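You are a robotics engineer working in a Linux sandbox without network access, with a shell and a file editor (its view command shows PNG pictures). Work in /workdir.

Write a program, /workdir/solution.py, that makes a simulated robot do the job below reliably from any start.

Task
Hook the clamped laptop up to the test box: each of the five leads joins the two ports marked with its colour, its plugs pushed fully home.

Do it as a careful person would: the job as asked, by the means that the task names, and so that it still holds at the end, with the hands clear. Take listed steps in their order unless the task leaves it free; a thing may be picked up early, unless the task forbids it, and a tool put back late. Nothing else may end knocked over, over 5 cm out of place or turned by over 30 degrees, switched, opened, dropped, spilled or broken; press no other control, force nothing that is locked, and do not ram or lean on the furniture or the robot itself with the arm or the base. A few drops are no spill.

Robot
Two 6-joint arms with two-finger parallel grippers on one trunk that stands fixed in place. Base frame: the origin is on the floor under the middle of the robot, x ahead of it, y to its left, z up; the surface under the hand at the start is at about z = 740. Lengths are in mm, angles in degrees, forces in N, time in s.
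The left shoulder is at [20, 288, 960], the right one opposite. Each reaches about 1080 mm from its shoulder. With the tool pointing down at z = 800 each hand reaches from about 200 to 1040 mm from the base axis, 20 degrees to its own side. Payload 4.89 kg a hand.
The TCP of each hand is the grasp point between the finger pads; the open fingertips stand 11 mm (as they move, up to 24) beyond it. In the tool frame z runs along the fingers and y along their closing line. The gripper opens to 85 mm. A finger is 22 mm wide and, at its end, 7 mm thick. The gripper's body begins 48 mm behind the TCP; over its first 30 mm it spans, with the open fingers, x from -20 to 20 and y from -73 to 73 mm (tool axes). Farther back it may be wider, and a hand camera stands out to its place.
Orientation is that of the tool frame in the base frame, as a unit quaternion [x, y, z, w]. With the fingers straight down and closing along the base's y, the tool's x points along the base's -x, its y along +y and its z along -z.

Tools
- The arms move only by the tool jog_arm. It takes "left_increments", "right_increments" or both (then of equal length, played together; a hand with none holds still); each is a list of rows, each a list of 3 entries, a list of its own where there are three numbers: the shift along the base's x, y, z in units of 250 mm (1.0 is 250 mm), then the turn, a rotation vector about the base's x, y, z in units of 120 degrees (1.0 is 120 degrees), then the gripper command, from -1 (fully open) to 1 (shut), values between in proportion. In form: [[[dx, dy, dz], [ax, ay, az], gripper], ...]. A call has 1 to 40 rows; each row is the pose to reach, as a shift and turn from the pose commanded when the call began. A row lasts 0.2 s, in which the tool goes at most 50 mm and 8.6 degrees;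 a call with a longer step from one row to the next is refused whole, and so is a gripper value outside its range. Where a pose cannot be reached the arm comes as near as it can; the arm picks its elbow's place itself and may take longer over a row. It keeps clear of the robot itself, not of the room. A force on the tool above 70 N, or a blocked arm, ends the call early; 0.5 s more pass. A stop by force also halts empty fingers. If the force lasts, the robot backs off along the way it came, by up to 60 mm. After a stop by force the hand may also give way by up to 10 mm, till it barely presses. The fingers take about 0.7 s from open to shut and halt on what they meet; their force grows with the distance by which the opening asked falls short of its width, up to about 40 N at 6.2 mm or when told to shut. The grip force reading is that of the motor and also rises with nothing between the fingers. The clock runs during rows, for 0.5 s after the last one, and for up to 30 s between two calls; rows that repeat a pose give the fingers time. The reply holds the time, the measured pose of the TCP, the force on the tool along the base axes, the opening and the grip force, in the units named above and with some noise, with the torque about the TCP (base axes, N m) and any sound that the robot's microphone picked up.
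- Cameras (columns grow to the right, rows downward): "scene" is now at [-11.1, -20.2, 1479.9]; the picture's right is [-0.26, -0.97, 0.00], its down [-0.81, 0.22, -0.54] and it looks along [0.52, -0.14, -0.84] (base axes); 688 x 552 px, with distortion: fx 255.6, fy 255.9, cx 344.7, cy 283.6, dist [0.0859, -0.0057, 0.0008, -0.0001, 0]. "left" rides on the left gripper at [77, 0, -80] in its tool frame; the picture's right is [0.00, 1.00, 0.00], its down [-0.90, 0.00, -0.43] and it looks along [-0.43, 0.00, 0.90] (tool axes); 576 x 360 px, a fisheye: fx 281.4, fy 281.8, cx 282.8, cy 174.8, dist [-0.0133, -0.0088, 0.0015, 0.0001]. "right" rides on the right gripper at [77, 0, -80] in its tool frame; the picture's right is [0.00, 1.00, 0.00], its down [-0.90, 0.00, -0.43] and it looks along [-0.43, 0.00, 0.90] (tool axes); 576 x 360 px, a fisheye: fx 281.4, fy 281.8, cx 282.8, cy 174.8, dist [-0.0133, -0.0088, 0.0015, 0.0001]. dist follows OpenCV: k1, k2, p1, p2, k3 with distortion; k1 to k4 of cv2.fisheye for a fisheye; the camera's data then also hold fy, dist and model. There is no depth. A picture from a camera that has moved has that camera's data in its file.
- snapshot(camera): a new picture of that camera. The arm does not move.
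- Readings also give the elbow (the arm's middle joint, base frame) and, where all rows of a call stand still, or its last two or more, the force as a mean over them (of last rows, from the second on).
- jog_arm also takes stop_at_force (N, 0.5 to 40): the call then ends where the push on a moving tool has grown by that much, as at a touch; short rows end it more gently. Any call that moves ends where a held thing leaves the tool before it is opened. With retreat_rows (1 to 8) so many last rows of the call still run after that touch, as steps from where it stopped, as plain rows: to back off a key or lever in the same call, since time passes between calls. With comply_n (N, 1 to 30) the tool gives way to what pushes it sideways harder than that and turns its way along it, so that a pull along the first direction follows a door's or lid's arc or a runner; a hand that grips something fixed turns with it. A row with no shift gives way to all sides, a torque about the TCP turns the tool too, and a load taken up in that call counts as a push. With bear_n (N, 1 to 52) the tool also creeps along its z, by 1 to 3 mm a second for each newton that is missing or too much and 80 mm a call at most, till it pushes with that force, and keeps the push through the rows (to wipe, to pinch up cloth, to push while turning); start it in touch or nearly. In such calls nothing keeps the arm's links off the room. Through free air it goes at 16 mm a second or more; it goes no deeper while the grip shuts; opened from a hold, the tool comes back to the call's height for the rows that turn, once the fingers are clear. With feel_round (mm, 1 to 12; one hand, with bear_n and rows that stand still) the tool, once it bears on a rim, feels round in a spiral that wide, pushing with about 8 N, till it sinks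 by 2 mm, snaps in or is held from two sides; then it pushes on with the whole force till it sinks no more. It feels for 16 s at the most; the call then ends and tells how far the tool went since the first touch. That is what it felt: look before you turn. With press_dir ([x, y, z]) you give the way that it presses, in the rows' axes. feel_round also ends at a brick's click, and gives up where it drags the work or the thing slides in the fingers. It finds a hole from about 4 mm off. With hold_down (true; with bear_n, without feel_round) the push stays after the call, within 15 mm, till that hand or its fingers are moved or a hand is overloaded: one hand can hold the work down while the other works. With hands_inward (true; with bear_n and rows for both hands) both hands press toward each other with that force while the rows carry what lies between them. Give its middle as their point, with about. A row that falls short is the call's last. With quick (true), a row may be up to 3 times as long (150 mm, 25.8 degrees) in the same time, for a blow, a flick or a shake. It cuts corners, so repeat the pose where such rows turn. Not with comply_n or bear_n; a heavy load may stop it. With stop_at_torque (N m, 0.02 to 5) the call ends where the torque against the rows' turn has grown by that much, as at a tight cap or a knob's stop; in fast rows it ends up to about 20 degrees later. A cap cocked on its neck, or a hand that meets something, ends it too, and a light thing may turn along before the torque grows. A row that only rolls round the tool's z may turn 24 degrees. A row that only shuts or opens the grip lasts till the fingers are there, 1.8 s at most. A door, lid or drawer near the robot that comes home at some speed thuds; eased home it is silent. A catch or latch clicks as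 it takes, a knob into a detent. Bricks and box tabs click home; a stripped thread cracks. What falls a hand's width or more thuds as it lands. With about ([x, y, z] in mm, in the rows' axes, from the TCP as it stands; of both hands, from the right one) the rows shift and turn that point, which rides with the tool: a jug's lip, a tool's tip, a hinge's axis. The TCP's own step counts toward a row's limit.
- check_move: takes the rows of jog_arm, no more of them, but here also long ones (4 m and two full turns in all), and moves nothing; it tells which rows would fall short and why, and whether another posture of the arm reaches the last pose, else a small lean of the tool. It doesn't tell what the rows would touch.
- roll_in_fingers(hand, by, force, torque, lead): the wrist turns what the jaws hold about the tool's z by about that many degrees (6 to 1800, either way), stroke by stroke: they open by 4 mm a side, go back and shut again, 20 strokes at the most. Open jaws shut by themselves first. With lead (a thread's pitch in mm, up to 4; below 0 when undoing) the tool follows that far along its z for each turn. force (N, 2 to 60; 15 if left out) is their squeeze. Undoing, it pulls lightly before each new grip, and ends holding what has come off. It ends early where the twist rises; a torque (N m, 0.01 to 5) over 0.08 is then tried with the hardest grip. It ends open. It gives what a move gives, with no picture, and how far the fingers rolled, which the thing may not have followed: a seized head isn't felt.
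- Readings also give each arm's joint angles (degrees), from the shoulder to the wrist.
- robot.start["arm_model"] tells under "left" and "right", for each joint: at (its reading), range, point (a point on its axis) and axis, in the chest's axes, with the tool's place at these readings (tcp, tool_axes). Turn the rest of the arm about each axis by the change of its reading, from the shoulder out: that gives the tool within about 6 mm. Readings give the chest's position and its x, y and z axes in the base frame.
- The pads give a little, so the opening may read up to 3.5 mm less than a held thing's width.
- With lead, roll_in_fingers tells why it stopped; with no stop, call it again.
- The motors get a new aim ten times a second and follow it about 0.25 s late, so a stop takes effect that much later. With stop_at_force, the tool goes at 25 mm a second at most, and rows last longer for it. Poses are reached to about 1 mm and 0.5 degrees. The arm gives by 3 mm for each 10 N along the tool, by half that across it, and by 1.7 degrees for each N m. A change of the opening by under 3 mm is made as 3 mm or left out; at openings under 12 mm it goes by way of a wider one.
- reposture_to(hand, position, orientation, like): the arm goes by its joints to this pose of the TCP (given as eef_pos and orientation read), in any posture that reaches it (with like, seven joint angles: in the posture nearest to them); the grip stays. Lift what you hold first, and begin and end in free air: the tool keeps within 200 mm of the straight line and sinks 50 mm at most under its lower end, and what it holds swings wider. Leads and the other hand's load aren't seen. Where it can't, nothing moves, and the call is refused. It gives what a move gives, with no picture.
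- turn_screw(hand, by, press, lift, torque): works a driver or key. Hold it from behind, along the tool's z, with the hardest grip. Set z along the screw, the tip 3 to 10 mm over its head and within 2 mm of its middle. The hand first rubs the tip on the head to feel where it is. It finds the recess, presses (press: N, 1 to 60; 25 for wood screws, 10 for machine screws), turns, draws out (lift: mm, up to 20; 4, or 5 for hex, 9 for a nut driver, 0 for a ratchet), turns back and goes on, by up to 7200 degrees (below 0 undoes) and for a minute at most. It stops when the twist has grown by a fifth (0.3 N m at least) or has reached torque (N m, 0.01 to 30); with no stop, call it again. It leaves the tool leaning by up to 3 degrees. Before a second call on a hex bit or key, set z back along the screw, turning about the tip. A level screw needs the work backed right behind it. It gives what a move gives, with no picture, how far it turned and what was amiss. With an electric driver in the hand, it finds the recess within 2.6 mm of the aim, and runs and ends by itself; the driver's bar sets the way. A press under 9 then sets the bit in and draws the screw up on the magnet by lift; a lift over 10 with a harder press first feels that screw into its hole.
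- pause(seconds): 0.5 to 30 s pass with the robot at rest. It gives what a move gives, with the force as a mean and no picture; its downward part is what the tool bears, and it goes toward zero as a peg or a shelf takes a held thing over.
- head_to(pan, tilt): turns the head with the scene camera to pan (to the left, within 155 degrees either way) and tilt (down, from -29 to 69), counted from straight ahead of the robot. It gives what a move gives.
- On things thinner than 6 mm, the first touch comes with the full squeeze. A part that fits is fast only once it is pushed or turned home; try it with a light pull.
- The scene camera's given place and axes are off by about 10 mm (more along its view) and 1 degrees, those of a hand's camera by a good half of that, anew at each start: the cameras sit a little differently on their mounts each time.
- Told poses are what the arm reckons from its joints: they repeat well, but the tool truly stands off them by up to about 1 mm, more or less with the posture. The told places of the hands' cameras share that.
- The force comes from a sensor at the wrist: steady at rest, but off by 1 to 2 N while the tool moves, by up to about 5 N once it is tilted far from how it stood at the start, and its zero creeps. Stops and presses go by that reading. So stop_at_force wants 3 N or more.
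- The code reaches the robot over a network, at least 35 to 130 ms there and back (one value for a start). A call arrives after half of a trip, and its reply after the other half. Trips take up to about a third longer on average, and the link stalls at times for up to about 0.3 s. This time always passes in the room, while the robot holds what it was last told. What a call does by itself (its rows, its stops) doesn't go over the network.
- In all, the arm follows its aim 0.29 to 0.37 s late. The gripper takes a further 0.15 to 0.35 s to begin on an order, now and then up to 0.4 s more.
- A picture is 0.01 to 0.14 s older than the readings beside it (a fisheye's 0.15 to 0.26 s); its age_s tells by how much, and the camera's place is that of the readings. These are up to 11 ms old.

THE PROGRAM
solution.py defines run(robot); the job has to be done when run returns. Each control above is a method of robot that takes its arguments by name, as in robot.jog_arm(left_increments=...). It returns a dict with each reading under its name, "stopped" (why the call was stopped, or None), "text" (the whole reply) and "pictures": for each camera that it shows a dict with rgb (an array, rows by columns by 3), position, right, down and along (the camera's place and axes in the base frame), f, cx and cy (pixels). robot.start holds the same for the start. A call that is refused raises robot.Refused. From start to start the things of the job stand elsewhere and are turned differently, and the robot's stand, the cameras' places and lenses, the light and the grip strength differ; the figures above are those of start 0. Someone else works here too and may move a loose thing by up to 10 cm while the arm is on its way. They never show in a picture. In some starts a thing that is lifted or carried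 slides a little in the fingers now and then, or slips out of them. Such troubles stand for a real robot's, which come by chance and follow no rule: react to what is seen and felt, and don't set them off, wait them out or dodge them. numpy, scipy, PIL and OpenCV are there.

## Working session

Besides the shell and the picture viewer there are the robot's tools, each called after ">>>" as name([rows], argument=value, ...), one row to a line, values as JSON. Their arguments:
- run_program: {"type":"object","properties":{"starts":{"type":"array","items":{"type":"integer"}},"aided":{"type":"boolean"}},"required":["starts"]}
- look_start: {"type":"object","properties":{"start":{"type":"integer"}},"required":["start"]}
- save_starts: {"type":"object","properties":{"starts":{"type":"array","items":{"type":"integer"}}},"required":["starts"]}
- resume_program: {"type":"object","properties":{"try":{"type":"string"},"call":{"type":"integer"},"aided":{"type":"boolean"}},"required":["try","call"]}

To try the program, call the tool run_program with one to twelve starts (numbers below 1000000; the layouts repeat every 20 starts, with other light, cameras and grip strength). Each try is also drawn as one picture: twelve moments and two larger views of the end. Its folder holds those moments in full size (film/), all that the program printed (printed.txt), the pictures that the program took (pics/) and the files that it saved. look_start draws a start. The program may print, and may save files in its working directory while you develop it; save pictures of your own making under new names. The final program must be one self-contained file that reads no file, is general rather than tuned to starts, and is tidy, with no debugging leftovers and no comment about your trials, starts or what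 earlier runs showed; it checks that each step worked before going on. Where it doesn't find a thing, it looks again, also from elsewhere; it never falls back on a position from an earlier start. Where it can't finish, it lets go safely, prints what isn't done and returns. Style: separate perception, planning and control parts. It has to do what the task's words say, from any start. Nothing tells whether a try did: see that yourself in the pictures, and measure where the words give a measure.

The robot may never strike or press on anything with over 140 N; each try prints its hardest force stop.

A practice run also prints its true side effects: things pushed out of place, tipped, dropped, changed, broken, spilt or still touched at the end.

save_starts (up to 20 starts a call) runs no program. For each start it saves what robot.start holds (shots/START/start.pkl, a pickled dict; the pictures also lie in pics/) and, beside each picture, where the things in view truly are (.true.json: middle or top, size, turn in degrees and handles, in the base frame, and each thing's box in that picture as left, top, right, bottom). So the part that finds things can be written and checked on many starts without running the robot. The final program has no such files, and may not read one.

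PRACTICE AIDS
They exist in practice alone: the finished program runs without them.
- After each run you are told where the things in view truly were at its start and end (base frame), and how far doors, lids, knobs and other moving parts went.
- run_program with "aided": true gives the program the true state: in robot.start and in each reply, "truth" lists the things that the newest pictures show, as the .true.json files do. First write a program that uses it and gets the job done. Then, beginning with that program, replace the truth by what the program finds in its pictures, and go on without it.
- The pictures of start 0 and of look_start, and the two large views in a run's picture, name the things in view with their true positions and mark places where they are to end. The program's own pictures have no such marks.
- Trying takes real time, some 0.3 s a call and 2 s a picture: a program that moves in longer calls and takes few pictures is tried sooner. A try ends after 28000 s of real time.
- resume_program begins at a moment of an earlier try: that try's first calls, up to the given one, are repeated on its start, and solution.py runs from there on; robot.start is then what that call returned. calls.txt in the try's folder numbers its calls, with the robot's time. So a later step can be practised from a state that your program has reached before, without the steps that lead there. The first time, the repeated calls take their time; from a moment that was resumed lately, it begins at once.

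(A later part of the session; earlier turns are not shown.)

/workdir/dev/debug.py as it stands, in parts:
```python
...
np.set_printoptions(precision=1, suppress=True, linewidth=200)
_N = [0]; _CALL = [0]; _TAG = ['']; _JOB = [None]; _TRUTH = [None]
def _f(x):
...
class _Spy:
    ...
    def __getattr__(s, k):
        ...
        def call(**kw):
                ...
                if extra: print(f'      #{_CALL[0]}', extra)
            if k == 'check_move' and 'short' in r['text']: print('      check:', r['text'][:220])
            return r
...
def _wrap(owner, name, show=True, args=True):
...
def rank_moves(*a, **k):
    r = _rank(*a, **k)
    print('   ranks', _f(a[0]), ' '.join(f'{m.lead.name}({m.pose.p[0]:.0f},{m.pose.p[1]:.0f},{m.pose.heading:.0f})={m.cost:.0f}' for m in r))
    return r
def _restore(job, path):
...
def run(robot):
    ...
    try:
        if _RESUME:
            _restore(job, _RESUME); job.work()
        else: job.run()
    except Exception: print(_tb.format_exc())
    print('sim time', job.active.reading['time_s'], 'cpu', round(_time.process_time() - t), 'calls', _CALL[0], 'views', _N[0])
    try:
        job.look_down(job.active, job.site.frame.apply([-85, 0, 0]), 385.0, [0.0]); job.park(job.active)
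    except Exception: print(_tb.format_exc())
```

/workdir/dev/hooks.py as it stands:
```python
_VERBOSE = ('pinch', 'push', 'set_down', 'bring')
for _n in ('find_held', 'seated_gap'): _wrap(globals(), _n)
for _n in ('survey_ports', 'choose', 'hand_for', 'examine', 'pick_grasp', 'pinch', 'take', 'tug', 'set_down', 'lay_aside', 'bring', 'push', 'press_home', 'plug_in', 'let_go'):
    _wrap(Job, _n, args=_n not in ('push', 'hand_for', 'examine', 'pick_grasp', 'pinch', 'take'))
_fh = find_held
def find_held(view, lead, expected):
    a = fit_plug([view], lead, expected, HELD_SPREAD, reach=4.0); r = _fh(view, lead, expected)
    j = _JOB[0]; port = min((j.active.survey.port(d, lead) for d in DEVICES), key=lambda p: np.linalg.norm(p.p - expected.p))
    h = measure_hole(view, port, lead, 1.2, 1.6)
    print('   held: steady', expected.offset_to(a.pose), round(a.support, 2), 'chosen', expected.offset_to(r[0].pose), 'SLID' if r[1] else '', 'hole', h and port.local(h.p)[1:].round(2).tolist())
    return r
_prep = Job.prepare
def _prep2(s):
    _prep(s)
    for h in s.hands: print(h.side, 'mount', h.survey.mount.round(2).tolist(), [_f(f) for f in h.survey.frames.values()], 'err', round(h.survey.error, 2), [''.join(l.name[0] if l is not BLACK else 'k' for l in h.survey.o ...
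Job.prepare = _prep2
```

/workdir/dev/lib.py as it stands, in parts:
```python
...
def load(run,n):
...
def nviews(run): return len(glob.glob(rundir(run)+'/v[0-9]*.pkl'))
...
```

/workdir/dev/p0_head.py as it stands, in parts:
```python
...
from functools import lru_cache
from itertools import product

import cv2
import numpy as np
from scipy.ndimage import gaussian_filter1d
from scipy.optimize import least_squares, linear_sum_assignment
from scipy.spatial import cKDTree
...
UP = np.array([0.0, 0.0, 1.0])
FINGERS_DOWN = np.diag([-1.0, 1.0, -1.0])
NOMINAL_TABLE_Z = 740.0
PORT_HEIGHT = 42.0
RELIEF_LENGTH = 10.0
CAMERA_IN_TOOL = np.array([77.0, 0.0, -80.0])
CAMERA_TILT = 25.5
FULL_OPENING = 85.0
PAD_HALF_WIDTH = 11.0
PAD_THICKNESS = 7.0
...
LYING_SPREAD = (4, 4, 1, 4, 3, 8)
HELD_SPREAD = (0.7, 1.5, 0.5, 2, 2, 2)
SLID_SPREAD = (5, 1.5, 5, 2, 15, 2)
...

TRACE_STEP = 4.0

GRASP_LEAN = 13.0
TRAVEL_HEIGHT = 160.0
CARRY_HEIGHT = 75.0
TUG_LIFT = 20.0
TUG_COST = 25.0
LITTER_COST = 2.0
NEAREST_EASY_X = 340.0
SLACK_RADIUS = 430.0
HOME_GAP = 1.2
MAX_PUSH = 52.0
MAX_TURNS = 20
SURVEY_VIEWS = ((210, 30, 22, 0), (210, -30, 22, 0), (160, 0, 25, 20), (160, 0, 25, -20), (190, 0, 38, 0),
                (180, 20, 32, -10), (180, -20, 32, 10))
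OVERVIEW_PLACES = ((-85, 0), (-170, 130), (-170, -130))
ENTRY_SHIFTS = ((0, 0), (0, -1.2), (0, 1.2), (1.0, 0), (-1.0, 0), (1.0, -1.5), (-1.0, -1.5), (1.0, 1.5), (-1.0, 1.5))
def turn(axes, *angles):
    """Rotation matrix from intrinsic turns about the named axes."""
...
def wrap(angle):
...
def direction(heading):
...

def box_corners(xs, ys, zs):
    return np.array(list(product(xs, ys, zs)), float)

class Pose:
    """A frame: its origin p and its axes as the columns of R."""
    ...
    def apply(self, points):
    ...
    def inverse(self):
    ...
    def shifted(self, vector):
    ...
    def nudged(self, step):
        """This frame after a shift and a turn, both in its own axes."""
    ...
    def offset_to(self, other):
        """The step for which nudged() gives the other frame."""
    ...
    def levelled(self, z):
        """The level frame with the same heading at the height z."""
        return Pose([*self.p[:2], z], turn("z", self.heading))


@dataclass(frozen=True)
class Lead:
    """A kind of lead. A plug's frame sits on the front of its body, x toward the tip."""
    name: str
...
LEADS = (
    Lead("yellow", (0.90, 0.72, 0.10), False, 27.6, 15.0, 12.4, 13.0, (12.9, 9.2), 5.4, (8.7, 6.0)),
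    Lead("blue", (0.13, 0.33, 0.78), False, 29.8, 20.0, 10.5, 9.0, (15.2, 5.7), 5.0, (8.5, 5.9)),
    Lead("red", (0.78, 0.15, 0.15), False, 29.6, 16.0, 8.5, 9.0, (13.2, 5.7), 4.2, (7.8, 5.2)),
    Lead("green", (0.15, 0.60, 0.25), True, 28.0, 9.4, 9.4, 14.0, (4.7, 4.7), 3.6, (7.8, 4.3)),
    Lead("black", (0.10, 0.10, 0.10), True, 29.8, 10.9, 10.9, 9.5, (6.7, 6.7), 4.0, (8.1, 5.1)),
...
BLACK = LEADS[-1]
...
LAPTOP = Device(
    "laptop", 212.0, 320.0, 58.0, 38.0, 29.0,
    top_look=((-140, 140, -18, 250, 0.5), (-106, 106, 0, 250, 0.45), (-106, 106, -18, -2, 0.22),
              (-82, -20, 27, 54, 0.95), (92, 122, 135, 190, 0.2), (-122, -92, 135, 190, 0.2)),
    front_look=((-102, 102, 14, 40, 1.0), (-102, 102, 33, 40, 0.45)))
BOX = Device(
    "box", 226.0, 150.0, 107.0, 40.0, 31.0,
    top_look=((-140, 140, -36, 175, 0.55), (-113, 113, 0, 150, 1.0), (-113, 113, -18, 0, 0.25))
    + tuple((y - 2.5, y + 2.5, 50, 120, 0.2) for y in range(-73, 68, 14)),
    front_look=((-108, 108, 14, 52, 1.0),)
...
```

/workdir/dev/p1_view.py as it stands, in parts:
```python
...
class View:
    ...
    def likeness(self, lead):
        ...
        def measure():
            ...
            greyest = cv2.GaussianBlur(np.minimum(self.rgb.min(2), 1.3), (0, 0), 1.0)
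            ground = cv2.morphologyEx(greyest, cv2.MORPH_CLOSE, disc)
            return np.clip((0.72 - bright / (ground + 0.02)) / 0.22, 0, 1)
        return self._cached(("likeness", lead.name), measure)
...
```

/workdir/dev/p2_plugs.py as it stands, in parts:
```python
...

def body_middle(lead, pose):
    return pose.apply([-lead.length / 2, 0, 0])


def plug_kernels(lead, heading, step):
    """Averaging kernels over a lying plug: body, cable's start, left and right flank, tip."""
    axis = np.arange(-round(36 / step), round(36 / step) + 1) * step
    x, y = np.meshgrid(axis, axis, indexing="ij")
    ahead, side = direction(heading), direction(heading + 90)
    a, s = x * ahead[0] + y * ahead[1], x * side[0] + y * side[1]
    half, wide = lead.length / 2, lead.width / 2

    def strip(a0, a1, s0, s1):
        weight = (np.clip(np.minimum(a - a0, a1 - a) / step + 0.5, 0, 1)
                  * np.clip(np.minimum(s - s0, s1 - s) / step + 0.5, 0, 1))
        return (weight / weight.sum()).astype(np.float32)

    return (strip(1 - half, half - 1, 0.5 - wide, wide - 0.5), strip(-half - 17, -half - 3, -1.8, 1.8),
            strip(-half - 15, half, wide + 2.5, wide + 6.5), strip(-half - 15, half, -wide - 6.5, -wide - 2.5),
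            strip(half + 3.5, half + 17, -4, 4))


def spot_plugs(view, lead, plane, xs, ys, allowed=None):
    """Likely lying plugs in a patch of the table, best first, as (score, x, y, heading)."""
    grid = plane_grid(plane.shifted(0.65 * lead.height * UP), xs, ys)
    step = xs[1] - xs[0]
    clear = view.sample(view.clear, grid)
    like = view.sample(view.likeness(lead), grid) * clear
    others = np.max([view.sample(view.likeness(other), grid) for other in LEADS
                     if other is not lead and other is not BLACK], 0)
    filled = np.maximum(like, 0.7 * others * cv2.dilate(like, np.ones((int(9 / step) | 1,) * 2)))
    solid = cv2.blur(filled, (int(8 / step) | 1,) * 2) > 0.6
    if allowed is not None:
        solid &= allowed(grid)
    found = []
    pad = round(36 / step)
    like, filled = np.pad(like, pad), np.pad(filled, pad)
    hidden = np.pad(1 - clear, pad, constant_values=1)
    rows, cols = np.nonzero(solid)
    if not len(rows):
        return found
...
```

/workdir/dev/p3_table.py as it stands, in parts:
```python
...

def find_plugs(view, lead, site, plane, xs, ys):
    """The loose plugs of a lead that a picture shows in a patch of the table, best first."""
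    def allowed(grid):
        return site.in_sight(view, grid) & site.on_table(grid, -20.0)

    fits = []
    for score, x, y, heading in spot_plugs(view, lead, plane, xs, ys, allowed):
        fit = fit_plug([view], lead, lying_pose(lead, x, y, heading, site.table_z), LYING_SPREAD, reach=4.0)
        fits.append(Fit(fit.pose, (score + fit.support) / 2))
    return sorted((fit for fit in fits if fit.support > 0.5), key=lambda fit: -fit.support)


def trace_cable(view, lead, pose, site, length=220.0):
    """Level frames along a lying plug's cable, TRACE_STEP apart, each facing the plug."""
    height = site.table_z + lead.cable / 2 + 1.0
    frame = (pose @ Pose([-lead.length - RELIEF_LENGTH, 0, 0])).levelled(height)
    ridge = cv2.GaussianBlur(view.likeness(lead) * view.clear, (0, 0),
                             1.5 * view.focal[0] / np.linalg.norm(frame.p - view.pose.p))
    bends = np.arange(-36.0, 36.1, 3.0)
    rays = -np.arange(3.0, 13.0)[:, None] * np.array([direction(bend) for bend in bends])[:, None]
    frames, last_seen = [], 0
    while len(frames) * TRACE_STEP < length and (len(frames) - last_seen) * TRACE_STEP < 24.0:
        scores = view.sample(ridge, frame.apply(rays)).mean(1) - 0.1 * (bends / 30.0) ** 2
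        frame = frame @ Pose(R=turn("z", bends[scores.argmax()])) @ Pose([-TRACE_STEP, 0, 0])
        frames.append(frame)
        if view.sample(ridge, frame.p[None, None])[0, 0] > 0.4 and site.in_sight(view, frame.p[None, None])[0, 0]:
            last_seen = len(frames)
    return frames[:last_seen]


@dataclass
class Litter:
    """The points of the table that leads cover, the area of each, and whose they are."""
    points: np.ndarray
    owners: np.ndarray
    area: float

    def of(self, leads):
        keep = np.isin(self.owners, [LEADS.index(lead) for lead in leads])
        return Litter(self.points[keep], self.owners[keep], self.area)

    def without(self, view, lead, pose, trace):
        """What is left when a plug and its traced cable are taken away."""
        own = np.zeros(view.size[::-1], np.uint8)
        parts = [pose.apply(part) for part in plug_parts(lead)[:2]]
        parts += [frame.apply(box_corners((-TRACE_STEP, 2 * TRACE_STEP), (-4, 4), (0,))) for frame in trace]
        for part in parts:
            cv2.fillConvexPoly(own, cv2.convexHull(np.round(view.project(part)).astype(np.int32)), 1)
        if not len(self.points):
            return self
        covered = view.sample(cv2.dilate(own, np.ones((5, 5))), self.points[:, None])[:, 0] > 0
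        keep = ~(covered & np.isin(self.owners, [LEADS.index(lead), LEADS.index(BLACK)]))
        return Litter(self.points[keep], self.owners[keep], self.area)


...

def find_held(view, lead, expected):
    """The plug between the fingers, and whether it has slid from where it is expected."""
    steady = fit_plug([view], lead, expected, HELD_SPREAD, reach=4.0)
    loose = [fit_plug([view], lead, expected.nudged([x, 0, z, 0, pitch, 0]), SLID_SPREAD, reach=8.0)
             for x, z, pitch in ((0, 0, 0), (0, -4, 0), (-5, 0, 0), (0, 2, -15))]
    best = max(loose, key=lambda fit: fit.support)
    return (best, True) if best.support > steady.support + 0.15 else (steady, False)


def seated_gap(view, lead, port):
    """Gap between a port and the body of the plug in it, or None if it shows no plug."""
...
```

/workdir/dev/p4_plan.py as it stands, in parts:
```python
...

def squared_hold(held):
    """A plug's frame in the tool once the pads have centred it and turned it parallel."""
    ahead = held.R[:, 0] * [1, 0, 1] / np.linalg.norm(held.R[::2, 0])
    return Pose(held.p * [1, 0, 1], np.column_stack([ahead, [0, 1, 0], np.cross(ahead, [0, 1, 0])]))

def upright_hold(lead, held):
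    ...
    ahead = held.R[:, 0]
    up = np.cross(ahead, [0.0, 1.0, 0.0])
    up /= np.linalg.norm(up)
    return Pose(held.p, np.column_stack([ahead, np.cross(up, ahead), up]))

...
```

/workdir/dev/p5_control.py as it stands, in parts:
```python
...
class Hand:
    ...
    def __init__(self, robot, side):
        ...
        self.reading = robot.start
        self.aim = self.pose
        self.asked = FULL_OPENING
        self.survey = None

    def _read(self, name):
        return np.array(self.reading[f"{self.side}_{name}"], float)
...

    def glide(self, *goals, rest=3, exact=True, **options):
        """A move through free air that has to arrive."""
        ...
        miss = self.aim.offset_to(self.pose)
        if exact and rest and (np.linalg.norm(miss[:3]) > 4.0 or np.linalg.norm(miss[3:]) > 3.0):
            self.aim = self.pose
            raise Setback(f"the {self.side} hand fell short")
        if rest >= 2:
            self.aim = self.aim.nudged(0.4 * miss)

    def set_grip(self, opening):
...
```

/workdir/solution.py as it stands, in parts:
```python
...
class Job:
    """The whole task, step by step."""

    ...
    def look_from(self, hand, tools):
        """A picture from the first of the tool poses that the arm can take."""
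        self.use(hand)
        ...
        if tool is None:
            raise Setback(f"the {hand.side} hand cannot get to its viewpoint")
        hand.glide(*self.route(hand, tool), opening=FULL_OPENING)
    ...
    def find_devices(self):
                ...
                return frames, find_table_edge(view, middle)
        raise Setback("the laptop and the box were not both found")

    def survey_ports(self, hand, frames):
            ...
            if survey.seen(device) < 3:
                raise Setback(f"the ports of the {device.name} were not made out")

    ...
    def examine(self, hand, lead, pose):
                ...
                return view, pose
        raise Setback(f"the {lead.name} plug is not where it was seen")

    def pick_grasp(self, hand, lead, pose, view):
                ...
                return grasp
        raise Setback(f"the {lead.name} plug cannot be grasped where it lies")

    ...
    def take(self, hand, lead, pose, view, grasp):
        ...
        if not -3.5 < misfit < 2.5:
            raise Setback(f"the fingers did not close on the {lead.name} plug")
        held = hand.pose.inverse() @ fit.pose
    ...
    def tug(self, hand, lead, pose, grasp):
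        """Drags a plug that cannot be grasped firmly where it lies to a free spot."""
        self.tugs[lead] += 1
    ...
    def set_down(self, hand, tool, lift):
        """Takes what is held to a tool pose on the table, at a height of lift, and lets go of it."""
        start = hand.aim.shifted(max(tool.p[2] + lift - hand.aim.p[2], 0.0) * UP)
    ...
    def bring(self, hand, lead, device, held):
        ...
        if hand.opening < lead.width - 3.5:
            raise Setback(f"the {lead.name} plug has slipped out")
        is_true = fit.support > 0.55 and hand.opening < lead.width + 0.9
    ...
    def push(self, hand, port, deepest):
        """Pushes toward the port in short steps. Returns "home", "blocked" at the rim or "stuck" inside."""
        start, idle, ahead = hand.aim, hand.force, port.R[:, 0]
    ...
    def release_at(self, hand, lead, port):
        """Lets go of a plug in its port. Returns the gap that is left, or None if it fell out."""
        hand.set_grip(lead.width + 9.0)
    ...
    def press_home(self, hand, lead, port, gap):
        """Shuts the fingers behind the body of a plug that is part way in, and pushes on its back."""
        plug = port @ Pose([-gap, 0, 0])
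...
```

```bash
cd /workdir && python - <<'P'
p='dev/p2_plugs.py'; s=open(p).read()
i=s.index('def body_middle')
s=s[:i]+'''def body_middle(lead, pose):
    return pose.apply([-lead.length / 2, 0, 0])


def plug_roll(lead, pose):
    """How far a plug is rolled from lying flat, from -90 to 90; either face may be up."""
    return 0.0 if lead.is_round else wrap(2 * np.degrees(np.arctan2(pose.R[2, 1], pose.R[2, 2]))) / 2


@lru_cache(maxsize=None)
def plug_kernels(length, width, heading, step):
    """Averaging kernels over a lying plug: body, cable's start, left and right flank, tip."""
    axis = np.arange(-round(36 / step), round(36 / step) + 1) * step
    x, y = np.meshgrid(axis, axis, indexing="ij")
    ahead, side = direction(heading), direction(heading + 90)
    a, s = x * ahead[0] + y * ahead[1], x * side[0] + y * side[1]
    half, wide = length / 2, width / 2

    def strip(a0, a1, s0, s1):
        weight = (np.clip(np.minimum(a - a0, a1 - a) / step + 0.5, 0, 1)
                  * np.clip(np.minimum(s - s0, s1 - s) / step + 0.5, 0, 1))
        return (weight / weight.sum()).astype(np.float32).ravel()

    return (strip(1 - half, half - 1, 0.5 - wide, wide - 0.5), strip(-half - 17, -half - 3, -1.8, 1.8),
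            strip(-half - 15, half, wide + 2.5, wide + 6.5), strip(-half - 15, half, -wide - 6.5, -wide - 2.5),
            strip(half + 3.5, half + 17, -4, 4))


def spot_plugs(view, lead, plane, xs, ys, allowed):
    """Likely lying plugs in a patch of the table, best first, as (score, frame)."""
    grid = plane_grid(plane.shifted(0.65 * lead.height * UP), xs, ys)
    step = xs[1] - xs[0]
    clear = view.sample(view.clear, grid)
    like = view.sample(view.likeness(lead), grid) * clear
    others = np.max([view.sample(view.likeness(other), grid) for other in LEADS
                     if other is not lead and other is not BLACK], 0)
    filled = np.maximum(like, 0.7 * others * cv2.dilate(like, np.ones((int(9 / step) | 1,) * 2)))
    rows, cols = np.nonzero((cv2.blur(filled, (int(8 / step) | 1,) * 2) > 0.6) & allowed(grid))
    if not len(rows):
        return []
    pad = round(36 / step)
    images = np.pad(filled, pad), np.pad(np.maximum(like, 0.5 * (1 - clear)), pad, constant_values=0.5)
    windows = [sliding_window_view(image, (2 * pad + 1,) * 2)[rows, cols].reshape(len(rows), -1) for image in images]
    postures = np.array(list(product(range(0, 360, 6), (0,) if lead.is_round else (0, 90))))
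    kernels = np.array([plug_kernels(lead.length, lead.height if roll else lead.width, heading, step)
                        for heading, roll in postures])
    body, cable = (windows[0] @ kernels[:, k].T for k in (0, 1))
    left, right, tip = (windows[1] @ kernels[:, k].T for k in (2, 3, 4))
    scores = (body - 0.4 * (1 - cable) - 0.6 * np.minimum(left, right) - 0.2 * np.maximum(left, right) - 0.8 * tip
              - 0.12 * (postures[:, 1] > 0))
    found = []
    for k in np.argsort(-scores.max(1)):
        score, (heading, roll), place = scores[k].max(), postures[scores[k].argmax()], grid[rows[k], cols[k]]
        if score < 0.4 or len(found) == 5:
            break
        gaps = [np.abs((place - body_middle(lead, pose)) @ turn("z", pose.heading)) for _, pose in found]
        if all(gap[0] > lead.length * 0.8 or gap[1] > lead.width * 0.8 for gap in gaps):
            found.append((score, lying_pose(lead, *place[:2], heading + plane.heading, plane.p[2], roll)))
    return found


def fit_lying(views, lead, pose, table_z):
    """A loose plug's frame from two pictures; it may lie rolled or on top of something."""
    best = fit_plug(views, lead, pose, PILED_SPREAD, reach=5.0)
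    if best.support < 0.75:
        x, y, _ = body_middle(lead, pose)
        for roll, lift in product((0,) if lead.is_round else (0, -45, 45, 90), (0.0, 5.0, 11.0)):
            fit = fit_plug(views, lead, lying_pose(lead, x, y, pose.heading, table_z + lift, roll), PILED_SPREAD)
            best = fit if fit.support > best.support + 0.03 else best
    return best

'''
open(p,'w').write(s)
p='dev/p0_head.py'; s=open(p).read()
s=s.replace("import numpy as np\n","import numpy as np\nfrom numpy.lib.stride_tricks import sliding_window_view\n")
s=s.replace("HELD_SPREAD =","PILED_SPREAD = (3, 3, 3, 14, 7, 6)\nHELD_SPREAD =")
open(p,'w').write(s)
p='dev/p3_table.py'; s=open(p).read()
a=s.index('def find_plugs'); b=s.index('def trace_cable')
s=s[:a]+'''def find_plugs(view, lead, site, plane, xs, ys):
    """The loose plugs of a lead that a picture shows in a patch of the table, best first."""
    def allowed(grid):
        return site.in_sight(view, grid) & site.on_table(grid, 4.0 if lead is BLACK else -20.0)

    fits = []
    for score, pose in spot_plugs(view, lead, plane, xs, ys, allowed):
        fit = fit_plug([view], lead, pose, LYING_SPREAD, reach=4.0)
        fits.append(Fit(fit.pose, (score + fit.support) / 2))
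    return sorted((fit for fit in fits if fit.support > 0.45), key=lambda fit: -fit.support)


'''+s[b:]
open(p,'w').write(s)
P
cat > tmp/t9.py <<'P'
import sys; sys.path.insert(0,'/workdir/dev')
from lib import *
import time
# overview detections with support, against truth
def truth_plugs(v):
    out=[]
    for t in v.d['truth'] or []:
        if 'plug' in t['name']: out.append((t['name'].split()[0],np.array(t['middle']),t))
    return out
for run in sys.argv[1:]:
  for i in range(nviews(run)):
    v=load(run,i)
    if v.tag!='choose': continue
    site=v.site; xs, ys = np.arange(-400.0, 150.0, 2.0), np.arange(-560.0, 560.0, 2.0)
    T=truth_plugs(v); out=[]
    for lead in LEADS:
        if not site.open_ports(lead): continue
        fits=find_plugs(v,lead,site,site.frame,xs,ys)
        tt=[p for n,p,_ in T if n==lead.name and p[2]<775]; used=set()
        for f in fits:
            m=f.pose.apply([-lead.length/2+2,0,0]); d=[np.linalg.norm((m-p)[:2]) for p in tt]
            ok=d and min(d)<12
            if ok: used.add(int(np.argmin(d)))
            if not ok: out.append(f'FALSE {lead.name} {f.support:.2f} r{plug_roll(lead,f.pose):.0f} {m[:2].round()}')
            elif f.support<0.7 or abs(plug_roll(lead,f.pose))>30: out.append(f'{lead.name} {f.support:.2f} r{plug_roll(lead,f.pose):.0f}')
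        out+=[f'MISS {lead.name} {p}' for k,p in enumerate(tt) if k not in used]
    print(run[-7:],i,'; '.join(out))
P
python - <<'P'
import pickle; d=pickle.load(open('/workdir/runs/011_start1/v016.pkl','rb')); print(d['truth'][:3])
P
python tmp/t9.py runs/011_start0 runs/011_start1 runs/011_start12
```

```text
[{'name': 'black power lead', 'centre': [423.0, -64.0, 743.0], 'corners': [[363.0, -165.0, 742.0], [401.0, -176.0, 742.0], [496.0, 53.0, 745.0], [451.0, 71.0, 745.0]], 'top_z': 746.0}, {'name': 'black power plug', 'centre': [504.0, 74.0, 745.0], 'size': [11.0, 11.0, 50.0], 'yaw': -22.0, 'tilt': 90, 'foot_top_z': [740.0, 751.0]}, {'name': 'black power plug', 'centre': [459.0, 92.0, 745.0], 'size': [11.0, 11.0, 50.0], 'yaw': -22.0, 'tilt': 90, 'foot_top_z': [740.0, 751.0]}]Traceback (most recent call last):
  File "/workdir/tmp/t9.py", line 15, in <module>
    T=truth_plugs(v); out=[]
  File "/workdir/tmp/t9.py", line 8, in truth_plugs
    if 'plug' in t['name']: out.append((t['name'].split()[0],np.array(t['middle']),t))
                                                                      ~^^^^^^^^^^
KeyError: 'middle'
```

```bash
cd /workdir && sed -i "s/t\['middle'\]/t['centre']/; s/f.pose.apply(\[-lead.length\/2+2,0,0\])/f.pose.apply([-lead.length\/2,0,0])/" tmp/t9.py && python tmp/t9.py runs/011_start0 runs/011_start1 runs/011_start12 | cut -c1-230 | awk 'NF>2'
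```

```text
_start0 16 FALSE yellow 0.45 r-0 [524.  -9.]; FALSE red 0.46 r-0 [247. -81.]; FALSE black 0.52 r0 [ 329. -253.]
_start0 18 FALSE yellow 0.62 r-0 [478.   6.]; MISS yellow [468. -26. 746.]; FALSE red 0.46 r-89 [332. 118.]
_start0 21 FALSE yellow 0.64 r0 [478.   7.]; MISS yellow [468. -26. 746.]; FALSE black 0.52 r0 [ 285. -275.]
_start0 23 FALSE yellow 0.51 r0 [472.  47.]; FALSE red 0.45 r-0 [247. -80.]; FALSE black 0.51 r0 [ 329. -253.]; FALSE black 0.46 r0 [ 287. -274.]
_start0 26 FALSE yellow 0.51 r0 [472.  45.]; FALSE black 0.58 r0 [197.   4.]; FALSE black 0.49 r0 [ 290. -272.]
_start0 28 FALSE black 0.50 r0 [ 329. -252.]; FALSE black 0.50 r0 [ 287. -273.]
_start0 30 FALSE black 0.50 r0 [ 329. -253.]
_start0 35 FALSE yellow 0.50 r-0 [453. -29.]; FALSE red 0.46 r0 [295. -91.]; FALSE green 0.46 r0 [414. -34.]; FALSE black 0.52 r0 [ 329. -253.]; FALSE black 0.48 r0 [ 292. -272.]
_start0 40 FALSE red 0.46 r0 [295. -91.]; FALSE green 0.47 r0 [414. -34.]; FALSE black 0.72 r0 [196.   6.]; FALSE black 0.49 r0 [ 292. -272.]
_start0 43 FALSE green 0.47 r0 [414. -34.]; FALSE black 0.50 r0 [ 332. -250.]; FALSE black 0.47 r0 [ 290. -272.]
_start0 48 FALSE red 0.52 r-89 [338. 143.]
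_start0 53 FALSE red 0.52 r-89 [347. 139.]; FALSE red 0.48 r89 [328.  37.]; FALSE black 0.52 r0 [ 329. -253.]; FALSE black 0.48 r0 [ 292. -272.]
_start0 58 FALSE red 0.57 r-89 [308. -26.]; FALSE black 0.52 r0 [ 286. -272.]
_start0 63 FALSE red 0.52 r89 [324.  39.]
_start0 70 FALSE red 0.52 r-89 [421.  81.]; FALSE red 0.46 r89 [328. 172.]
_start0 77 blue 0.66 r0
_start0 84 FALSE blue 0.46 r-90 [330. -24.]
_start1 16 FALSE yellow 0.45 r-0 [636. 228.]; FALSE red 0.55 r-89 [586. 324.]; FALSE red 0.51 r89 [611. 365.]; FALSE green 0.51 r0 [339. 113.]; FALSE black 0.60 r0 [298.  16.]
_start1 18 FALSE yellow 0.80 r-0 [550. 334.]; yellow 0.67 r0; FALSE red 0.50 r89 [581. 315.]; FALSE green 0.49 r0 [381. 135.]; FALSE green 0.45 r0 [339. 113.]; FALSE black 0.47 r0 [650.  17.]
_start1 20 FALSE yellow 0.77 r-0 [550. 332.]; yellow 0.68 r0; FALSE yellow 0.61 r1 [568. 285.]; FALSE red 0.52 r89 [580. 314.]; FALSE green 0.52 r0 [335. 112.]; FALSE black 0.79 r0 [298.  17.]; FALSE black 0.75 r0 [298.  67.]
_start1 22 FALSE yellow 0.50 r-0 [570. 298.]; FALSE yellow 0.46 r-0 [503. 537.]; FALSE red 0.55 r89 [579. 311.]; FALSE green 0.54 r0 [336. 111.]; FALSE black 0.81 r0 [298.  13.]
_start1 24 FALSE yellow 0.50 r-0 [570. 299.]; FALSE yellow 0.47 r-0 [477. 547.]; FALSE green 0.52 r0 [336. 112.]; FALSE green 0.48 r0 [381. 135.]; FALSE black 0.64 r0 [298.  18.]; FALSE black 0.59 r0 [298.  68.]
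_start1 28 FALSE yellow 0.52 r-0 [569. 297.]; FALSE blue 0.53 r-0 [550. 244.]; MISS blue [562. 232. 754.]; FALSE red 0.51 r89 [492. 259.]; FALSE red 0.48 r89 [579. 313.]; FALSE green 0.54 r0 [335. 113.]; FALSE green 0.46 r0 [298. 
_start1 33 FALSE yellow 0.47 r-0 [569. 299.]; FALSE red 0.56 r-89 [522. 224.]; FALSE red 0.51 r90 [523. 314.]; FALSE green 0.51 r0 [339. 113.]; FALSE black 0.69 r0 [459. 104.]; FALSE black 0.62 r0 [448.  81.]; MISS black [450.  95
_start1 36 FALSE red 0.56 r89 [579. 312.]; FALSE red 0.55 r-89 [522. 224.]; black 0.65 r0; FALSE black 0.60 r0 [447.  80.]; FALSE black 0.55 r0 [299.  14.]
_start1 39 FALSE yellow 0.46 r-0 [569. 298.]; FALSE red 0.54 r-89 [522. 224.]; FALSE green 0.46 r0 [339. 113.]; FALSE black 0.67 r0 [460. 105.]; FALSE black 0.60 r0 [298.  13.]; black 0.59 r0
_start1 44 FALSE yellow 0.51 r-0 [570. 297.]; FALSE red 0.50 r89 [579. 313.]; FALSE red 0.48 r-89 [522. 224.]; FALSE black 0.80 r0 [298.  17.]; FALSE black 0.64 r0 [298.  73.]; FALSE black 0.60 r0 [459. 104.]; FALSE black 0.59 r0 
_start1 46 FALSE yellow 0.50 r-0 [569. 300.]; FALSE red 0.55 r-89 [522. 224.]; FALSE green 0.49 r0 [339. 113.]; FALSE black 0.72 r0 [298.  13.]; FALSE black 0.61 r0 [448.  80.]
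_start1 51 FALSE yellow 0.50 r-0 [580. 263.]; FALSE yellow 0.47 r0 [483. 240.]; FALSE yellow 0.46 r-0 [374. 128.]; FALSE yellow 0.46 r0 [377. 103.]; FALSE blue 0.45 r-90 [473. 129.]; FALSE red 0.54 r-0 [455. 214.]; FALSE red 0.54 
_start1 56 red 0.69 r0; FALSE red 0.54 r-89 [524. 228.]; FALSE green 0.49 r0 [306. 241.]; FALSE green 0.47 r0 [369. 116.]; FALSE black 0.80 r0 [298.  13.]; FALSE black 0.51 r0 [462. 108.]
_start1 58 MISS blue [559. 251. 750.]; FALSE red 0.53 r-89 [522. 223.]; FALSE red 0.49 r-90 [597. 426.]; FALSE red 0.46 r-90 [629. 381.]; FALSE green 0.50 r0 [335. 112.]; FALSE black 0.81 r0 [298.  14.]
_start1 63 FALSE blue 0.47 r-0 [478. 128.]; MISS blue [560. 249. 752.]; green 0.68 r0; FALSE green 0.45 r0 [368. 115.]
_start1 65 FALSE red 0.56 r90 [350. 262.]; FALSE red 0.46 r-90 [380.  83.]; green 0.64 r0; FALSE black 0.78 r0 [298.  13.]
_start1 66 FALSE red 0.53 r90 [350. 262.]; FALSE red 0.47 r-90 [380.  83.]; green 0.65 r0; FALSE green 0.52 r0 [309. 232.]; FALSE green 0.50 r0 [334. 114.]; black 0.68 r0; FALSE black 0.68 r0 [298.  67.]; FALSE black 0.62 r0 [298.
_start1 71 FALSE green 0.49 r0 [309. 234.]; FALSE green 0.47 r0 [369. 116.]; FALSE black 0.55 r0 [299.  13.]; FALSE black 0.47 r0 [653. 175.]
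_start1 72 FALSE green 0.51 r0 [369. 116.]; FALSE green 0.46 r0 [309. 234.]; black 0.68 r0; FALSE black 0.63 r0 [298.  17.]; FALSE black 0.50 r0 [298.  73.]
_start1 75 FALSE green 0.54 r0 [308. 232.]; FALSE green 0.47 r0 [368. 116.]; FALSE black 0.79 r0 [298.  17.]; FALSE black 0.76 r0 [298.  67.]
start12 16 FALSE red 0.45 r-90 [312. 213.]; FALSE green 0.53 r0 [350. 149.]; FALSE green 0.52 r0 [304. 120.]
start12 23 FALSE yellow 0.64 r-0 [464. 302.]; FALSE yellow 0.59 r0 [486. 248.]; FALSE yellow 0.46 r-0 [467. 279.]
start12 28 FALSE green 0.48 r0 [302. 121.]; FALSE green 0.46 r0 [353. 147.]
start12 33 FALSE blue 0.47 r90 [ 587. -313.]; FALSE green 0.47 r0 [354. 147.]; FALSE black 0.50 r0 [ 283. -108.]; FALSE black 0.47 r0 [723.  60.]
start12 38 FALSE green 0.51 r0 [304. 119.]; FALSE black 0.48 r0 [ 283. -108.]
start12 43 FALSE red 0.49 r-90 [347. 285.]; FALSE red 0.48 r89 [479. 176.]; FALSE black 0.54 r0 [601. 126.]
start12 45 FALSE red 0.49 r90 [393. 368.]; FALSE red 0.47 r89 [532. 156.]; FALSE red 0.46 r90 [485. 226.]; FALSE green 0.52 r0 [302. 120.]; FALSE green 0.47 r0 [364. 191.]
start12 50 FALSE green 0.49 r0 [303. 121.]; FALSE green 0.47 r0 [365. 191.]; FALSE black 0.46 r0 [603. 126.]
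start12 65 FALSE black 0.53 r0 [ 279. -103.]
```

```bash
cd /workdir && python - <<'P'
p='dev/p2_plugs.py'; s=open(p).read()
s=s.replace('''        gaps = [np.abs((place - body_middle(lead, pose)) @ turn("z", pose.heading)) for _, pose in found]
        if all(gap[0] > lead.length * 0.8 or gap[1] > lead.width * 0.8 for gap in gaps):
''','''        gaps = [(place - body_middle(lead, pose)) @ turn("z", pose.heading) for _, pose in found]
        if all(not -1.2 < ahead / lead.length < 0.8 or abs(side) > 0.8 * lead.width for ahead, side, _ in gaps):
''')
open(p,'w').write(s)
p='dev/p1_view.py'; s=open(p).read()
s=s.replace('''            ground = cv2.morphologyEx(greyest, cv2.MORPH_CLOSE, disc)
''','''            padded = cv2.copyMakeBorder(greyest, 45, 45, 45, 45, cv2.BORDER_REPLICATE)
            ground = cv2.morphologyEx(padded, cv2.MORPH_CLOSE, disc)[45:-45, 45:-45]
''')
open(p,'w').write(s)
p='dev/p0_head.py'; s=open(p).read()
s=s.replace('''        return Pose([*self.p[:2], z], turn("z", self.heading))
''','''        return Pose([*self.p[:2], z], turn("z", self.heading))

    def unrolled(self):
        """The frame with the same x axis whose y axis is level."""
        return Pose(self.p, turn("zy", self.heading, -np.degrees(np.arcsin(self.R[2, 0]))))
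''')
s=s.replace('''def box_corners(''','''def unit(vectors):
    return vectors / np.linalg.norm(vectors, axis=-1, keepdims=True)


def box_corners(''')
s=s.replace("MAX_TURNS = 20","MAX_TURNS = 26")
s=s.replace("OVERVIEW_PLACES = ((-85, 0), (-170, 130), (-170, -130))","OVERVIEW_PLACES = ((-85, 0), (-170, 170), (-170, -170), (20, 0))")
s=s.replace("TRACE_STEP = 4.0\n","TRACE_STEP = 4.0\nLEAD_LENGTH = 640.0\nSURE_SUPPORT = 0.62\n")
open(p,'w').write(s)

p='dev/p3_table.py'; s=open(p).read()
a=s.index('def trace_cable'); b=s.index('@dataclass\nclass Litter')
s=s[:a]+'''def trace_cable(view, lead, pose, site, length=220.0):
    """Level frames along a plug's cable as the picture shows it, TRACE_STEP apart, each facing the plug."""
    height = site.table_z + lead.cable / 2 + 1.0
    sight = pose.apply([-lead.length - RELIEF_LENGTH, 0, 0]) - view.pose.p
    frame = Pose(view.pose.p + sight * (height - view.pose.p[2]) / sight[2], turn("z", pose.heading))
    blur = 1.5 * view.focal[0] / np.linalg.norm(sight)
    ridge = cv2.GaussianBlur(view.likeness(lead) * view.clear, (0, 0), blur)
    cover = np.max([view.likeness(other) for other in LEADS], 0)
    bends = np.arange(-36.0, 36.1, 3.0)
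    rays = -np.arange(3.0, 13.0)[:, None] * np.array([direction(bend) for bend in bends])[:, None]
    frames, last_seen, doubt = [], 0, 0.0
    while len(frames) * TRACE_STEP < length and doubt < 24.0:
        scores = view.sample(ridge, frame.apply(rays)).mean(1) - 0.1 * (bends / 30.0) ** 2
        frame = frame @ Pose(R=turn("z", bends[scores.argmax()])) @ Pose([-TRACE_STEP, 0, 0])
        frames.append(frame)
        point = frame.p[None, None]
        in_sight = site.in_sight(view, point).all()
        if in_sight and view.sample(ridge, point).max() > 0.4:
            last_seen, doubt = len(frames), 0.0
        else:
            doubt += TRACE_STEP * (1.0 if in_sight and view.sample(cover, point).max() < 0.5 else 0.4)
    return frames[:last_seen]


def guess_free_end(view, lead, port, site):
    """Where the cable of a seated plug goes out of sight, as a plug's frame, or None."""
    trace = [frame for frame in trace_cable(view, lead, port, site, LEAD_LENGTH) if site.on_table(frame.p, 10.0)]
    if len(trace) < 30:
        return None
    end = trace[-3] @ Pose([-lead.length - RELIEF_LENGTH, 0, 0], turn("z", 180))
    return end.levelled(site.table_z + lead.height / 2)


'''+s[b:]
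s=s.replace('''    def of(self, leads):
        keep = np.isin(self.owners, [LEADS.index(lead) for lead in leads])
        return Litter(self.points[keep], self.owners[keep], self.area)

''','''    def _less(self, lead, covered):
        keep = ~(covered & np.isin(self.owners, [LEADS.index(lead), LEADS.index(BLACK)]))
        return Litter(self.points[keep], self.owners[keep], self.area)

    def apart_from(self, lead, pose, trace):
        """What is left when a plug and its traced cable, as seen in another picture, are taken away."""
        spine = [pose.apply([-back, 0, 0]) for back in range(0, 44, 4)] + [frame.p for frame in trace]
        return self._less(lead, cKDTree(spine).query(self.points)[0] < lead.width / 2 + 6.0)

''')
s=s.replace('''        """What is left when a plug and its traced cable are taken away."""''','''        """What is left when a plug and its traced cable, as seen in the same picture, are taken away."""''')
s=s.replace('''        covered = view.sample(cv2.dilate(own, np.ones((5, 5))), self.points[:, None])[:, 0] > 0
        keep = ~(covered & np.isin(self.owners, [LEADS.index(lead), LEADS.index(BLACK)]))
        return Litter(self.points[keep], self.owners[keep], self.area)
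''','''        pixels = np.clip(np.round(view.project(self.points)), 0, view.size - 1).astype(int)
        return self._less(lead, cv2.dilate(own, np.ones((5, 5)))[pixels[:, 1], pixels[:, 0]] > 0)
''')
s=s.replace('''        if not len(self.points):
            return self
''','')
a=s.index('def find_held'); b=s.index('def seated_gap')
s=s[:a]+'''def find_held(view, lead, expected):
    """The plug between the fingers; it may have slid from where it is expected."""
    steady = fit_plug([view], lead, expected, HELD_SPREAD, reach=4.0)
    starts = ((0, 0, 0), (0, -4, 0), (0, 4, 0), (-5, 0, 0), (5, 0, 0), (0, 2, -15), (0, -2, 15))
    best = max((fit_plug([view], lead, expected.nudged([x, 0, z, 0, pitch, 0]), SLID_SPREAD, reach=8.0)
                for x, z, pitch in starts), key=lambda fit: fit.support)
    return best if best.support > steady.support + 0.13 else steady


'''+s[b:]
open(p,'w').write(s)

p='dev/p4_plan.py'; s=open(p).read()
a=s.index('@dataclass\nclass Grasp'); b=s.index('def squared_hold')
s=s[:a]+'''def close_viewpoints(site, lead, pose):
    """Tool poses for a close look at a loose plug: unhindered ones first, of these the steepest."""
    spine = pose.apply([[-back, 0, 0] for back in range(0, 50, 7)])
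    tilts = [(pose.heading * share, lean, 0.0) for share in (1.0, 0.5, 0.0) for lean in (-CAMERA_TILT, -10.0, 5.0)]
    tilts += [(0.0, lean, roll) for lean in (-10.0, 15.0) for roll in (-25.0, 25.0)]
    tools = [viewpoint(site.blocks, spine[4], 185.0, tool_axes(*tilt)) for tilt in tilts]
    return sorted(tools, key=lambda tool: np.any([block.hides(tool.apply(CAMERA_IN_TOOL), spine)
                                                  for block in site.blocks], 0).sum() // 2)


@dataclass
class Grasp:
    """A way to pinch a lead, back mm behind the front of the plug's body.

    One with a shift serves to tug the plug elsewhere; one without is firm enough to plug it in.
    """
    tool: Pose
    opening: float
    back: float
    cost: float
    shift: np.ndarray = None


def floored(tool, opening, floor):
    """The tool pose slid along its fingers till the hand stands on the floor."""
    height = floor - (hand_points(opening) @ tool.R[2]).min()
    return tool.shifted(tool.R[:, 2] * (height - tool.p[2]) / tool.R[2, 2])


def litter_under(tool, opening, litter):
    """Area of the litter that the fingers would land on or sweep up."""
    local = tool.local(litter.points)
    along = np.clip((PAD_HALF_WIDTH + 2.0 - np.abs(local[:, 0])) / 2.0, 0, 1)
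    across = np.clip((opening / 2 + PAD_THICKNESS + 1.0 - np.abs(local[:, 1])) / 1.5, 0, 1)
    return litter.area * float(along @ across)


def best_pinch(places, thickness, gaps, tilt, litter, site):
    """The cheapest pinch with one tilt of the hand among (back, frame) places, or None."""
    def comes_down_freely(grasp):
        hand = grasp.tool.apply(hand_points(grasp.opening))
        return all(site.clearance(hand + height * UP) > 2.0 for height in (0.0, 15.0, 30.0))

    flip, lean, roll = tilt
    grasps = []
    for (back, frame), gap in product(places, gaps):
        opening = thickness + 2 * gap
        tool = floored(Pose(frame.p, tool_axes(frame.heading + flip, lean, roll)), opening, site.table_z)
        cost = LITTER_COST * litter_under(tool, opening, litter) + 12.0 / gap + 0.3 * abs(back - places[0][0])
        grasps.append(Grasp(tool, opening, back, cost))
    return next(filter(comes_down_freely, sorted(grasps, key=lambda grasp: grasp.cost)), None)


def firm_grasps(lead, pose, litter, site):
    """Grasps by the flanks that leave the front of the plug free, best first."""
    places = [(back, pose @ Pose([-back, 0, 0])) for back in (15.5, 18.0, 21.0, 24.0)]
    grasps = []
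    for lean, roll in ((GRASP_LEAN, 0), (GRASP_LEAN, 5), (GRASP_LEAN, -5), (GRASP_LEAN + 10, 0)):
        grasp = best_pinch(places, lead.width, (7.0, 5.0, 3.5, 2.3), (0, lean, roll), litter, site)
        if grasp:
            grasps.append(replace(grasp, cost=grasp.cost + abs(roll) + 0.5 * (lean - GRASP_LEAN)))
    return sorted(grasps, key=lambda grasp: grasp.cost)


def loose_grasps(lead, pose, trace, litter, site, is_seen):
    """Pinches along the cable and, if the plug is seen, on its body, with any tilt of the hand that holds."""
    body = [(back, pose @ Pose([-back, 0, 0])) for back in (16.0, 22.0, 10.0) if is_seen]
    cable = [(lead.length + RELIEF_LENGTH + TRACE_STEP * (i + 1), frame) for i, frame in enumerate(trace)
             if i % 2 and site.on_table(frame.p, 25.0)]
    grip_height = lead.height / 2 - 1.0 if lead.is_round else lead.height - 4.0
    grasps = []
    for flip, lean in ((0, 0), (0, 25), (0, -20), (180, 0)):
        options = [(body, lead.width, [gap for gap in (7.0, 4.0, 2.3) if grip_height
                                       > (lead.width + gap + PAD_THICKNESS) * np.sin(np.radians(abs(roll)))], roll)
                   for roll in (0, -10, 10, -17, 17)]
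        options += [(cable[i:i + 3], lead.cable, (8.0, 5.0), 0) for i in range(0, len(cable), 3)]
        for places, thickness, gaps, roll in options:
            grasp = best_pinch(places, thickness, gaps, (flip, lean, roll), litter, site)
            if grasp:
                extra = 0.2 * grasp.back + 0.4 * abs(roll) + 0.2 * abs(lean) + 0.04 * flip
                grasps.append(replace(grasp, cost=grasp.cost + extra))
    return grasps


def trailing(chain, shifts):
    """Where a limp chain of points ends up when its first point is pulled by each of the shifts."""
    links = np.linalg.norm(np.diff(chain, axis=0), axis=1)
    points = np.repeat(chain[None], len(shifts), 0)
    for _ in range(20):
        points[:, 0] += shifts / 20
        for i, link in enumerate(links):
            points[:, i + 1] = points[:, i] + link * unit(points[:, i + 1] - points[:, i])
    return points


def best_shift(lead, pose, tool, litter, site, by_cable=False, distances=(45, 70, 95, 120, 150, 190)):
    """The level shift of the holding hand that brings a plug to the freest spot, and its cost, or None.

    A plug that is pulled by its cable ends up somewhere between a stiff and a limp cable's outcome.
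    """
    shifts = np.array([distance * direction(heading) for distance, heading in product(distances, range(0, 360, 20))])
    spine = pose.apply([[-lead.length, 0, 0], [-lead.length / 2, 0, 0], [0, 0, 0]])
    outcomes = [spine + shifts[:, None]]
    lengths = np.linalg.norm(shifts, axis=1)
    costs = 0.05 * lengths
    if by_cable:
        pinch = np.r_[tool.p[:2], pose.p[2]]
        costs[shifts @ unit(pinch - spine[0]) < 0.25 * lengths] = np.inf
        outcomes.append(trailing(np.vstack([pinch, spine]), shifts)[:, 1:])
    outcomes = np.array(outcomes)
    room = cKDTree(np.vstack([litter.points, site.frame.p])).query(outcomes)[0].min(2) - lead.width / 2
    costs += np.maximum(28.0 - room, 0.0).mean(0) + 0.5 * np.maximum(14.0 - room, 0.0).max(0)
    middles = outcomes[:, :, 1].mean(0)
    costs += 0.3 * np.maximum(NEAREST_EASY_X - middles[:, 0], 0.0)
    costs += 0.1 * np.maximum(np.abs(site.frame.local(middles)[:, 1]) - 280.0, 0.0)
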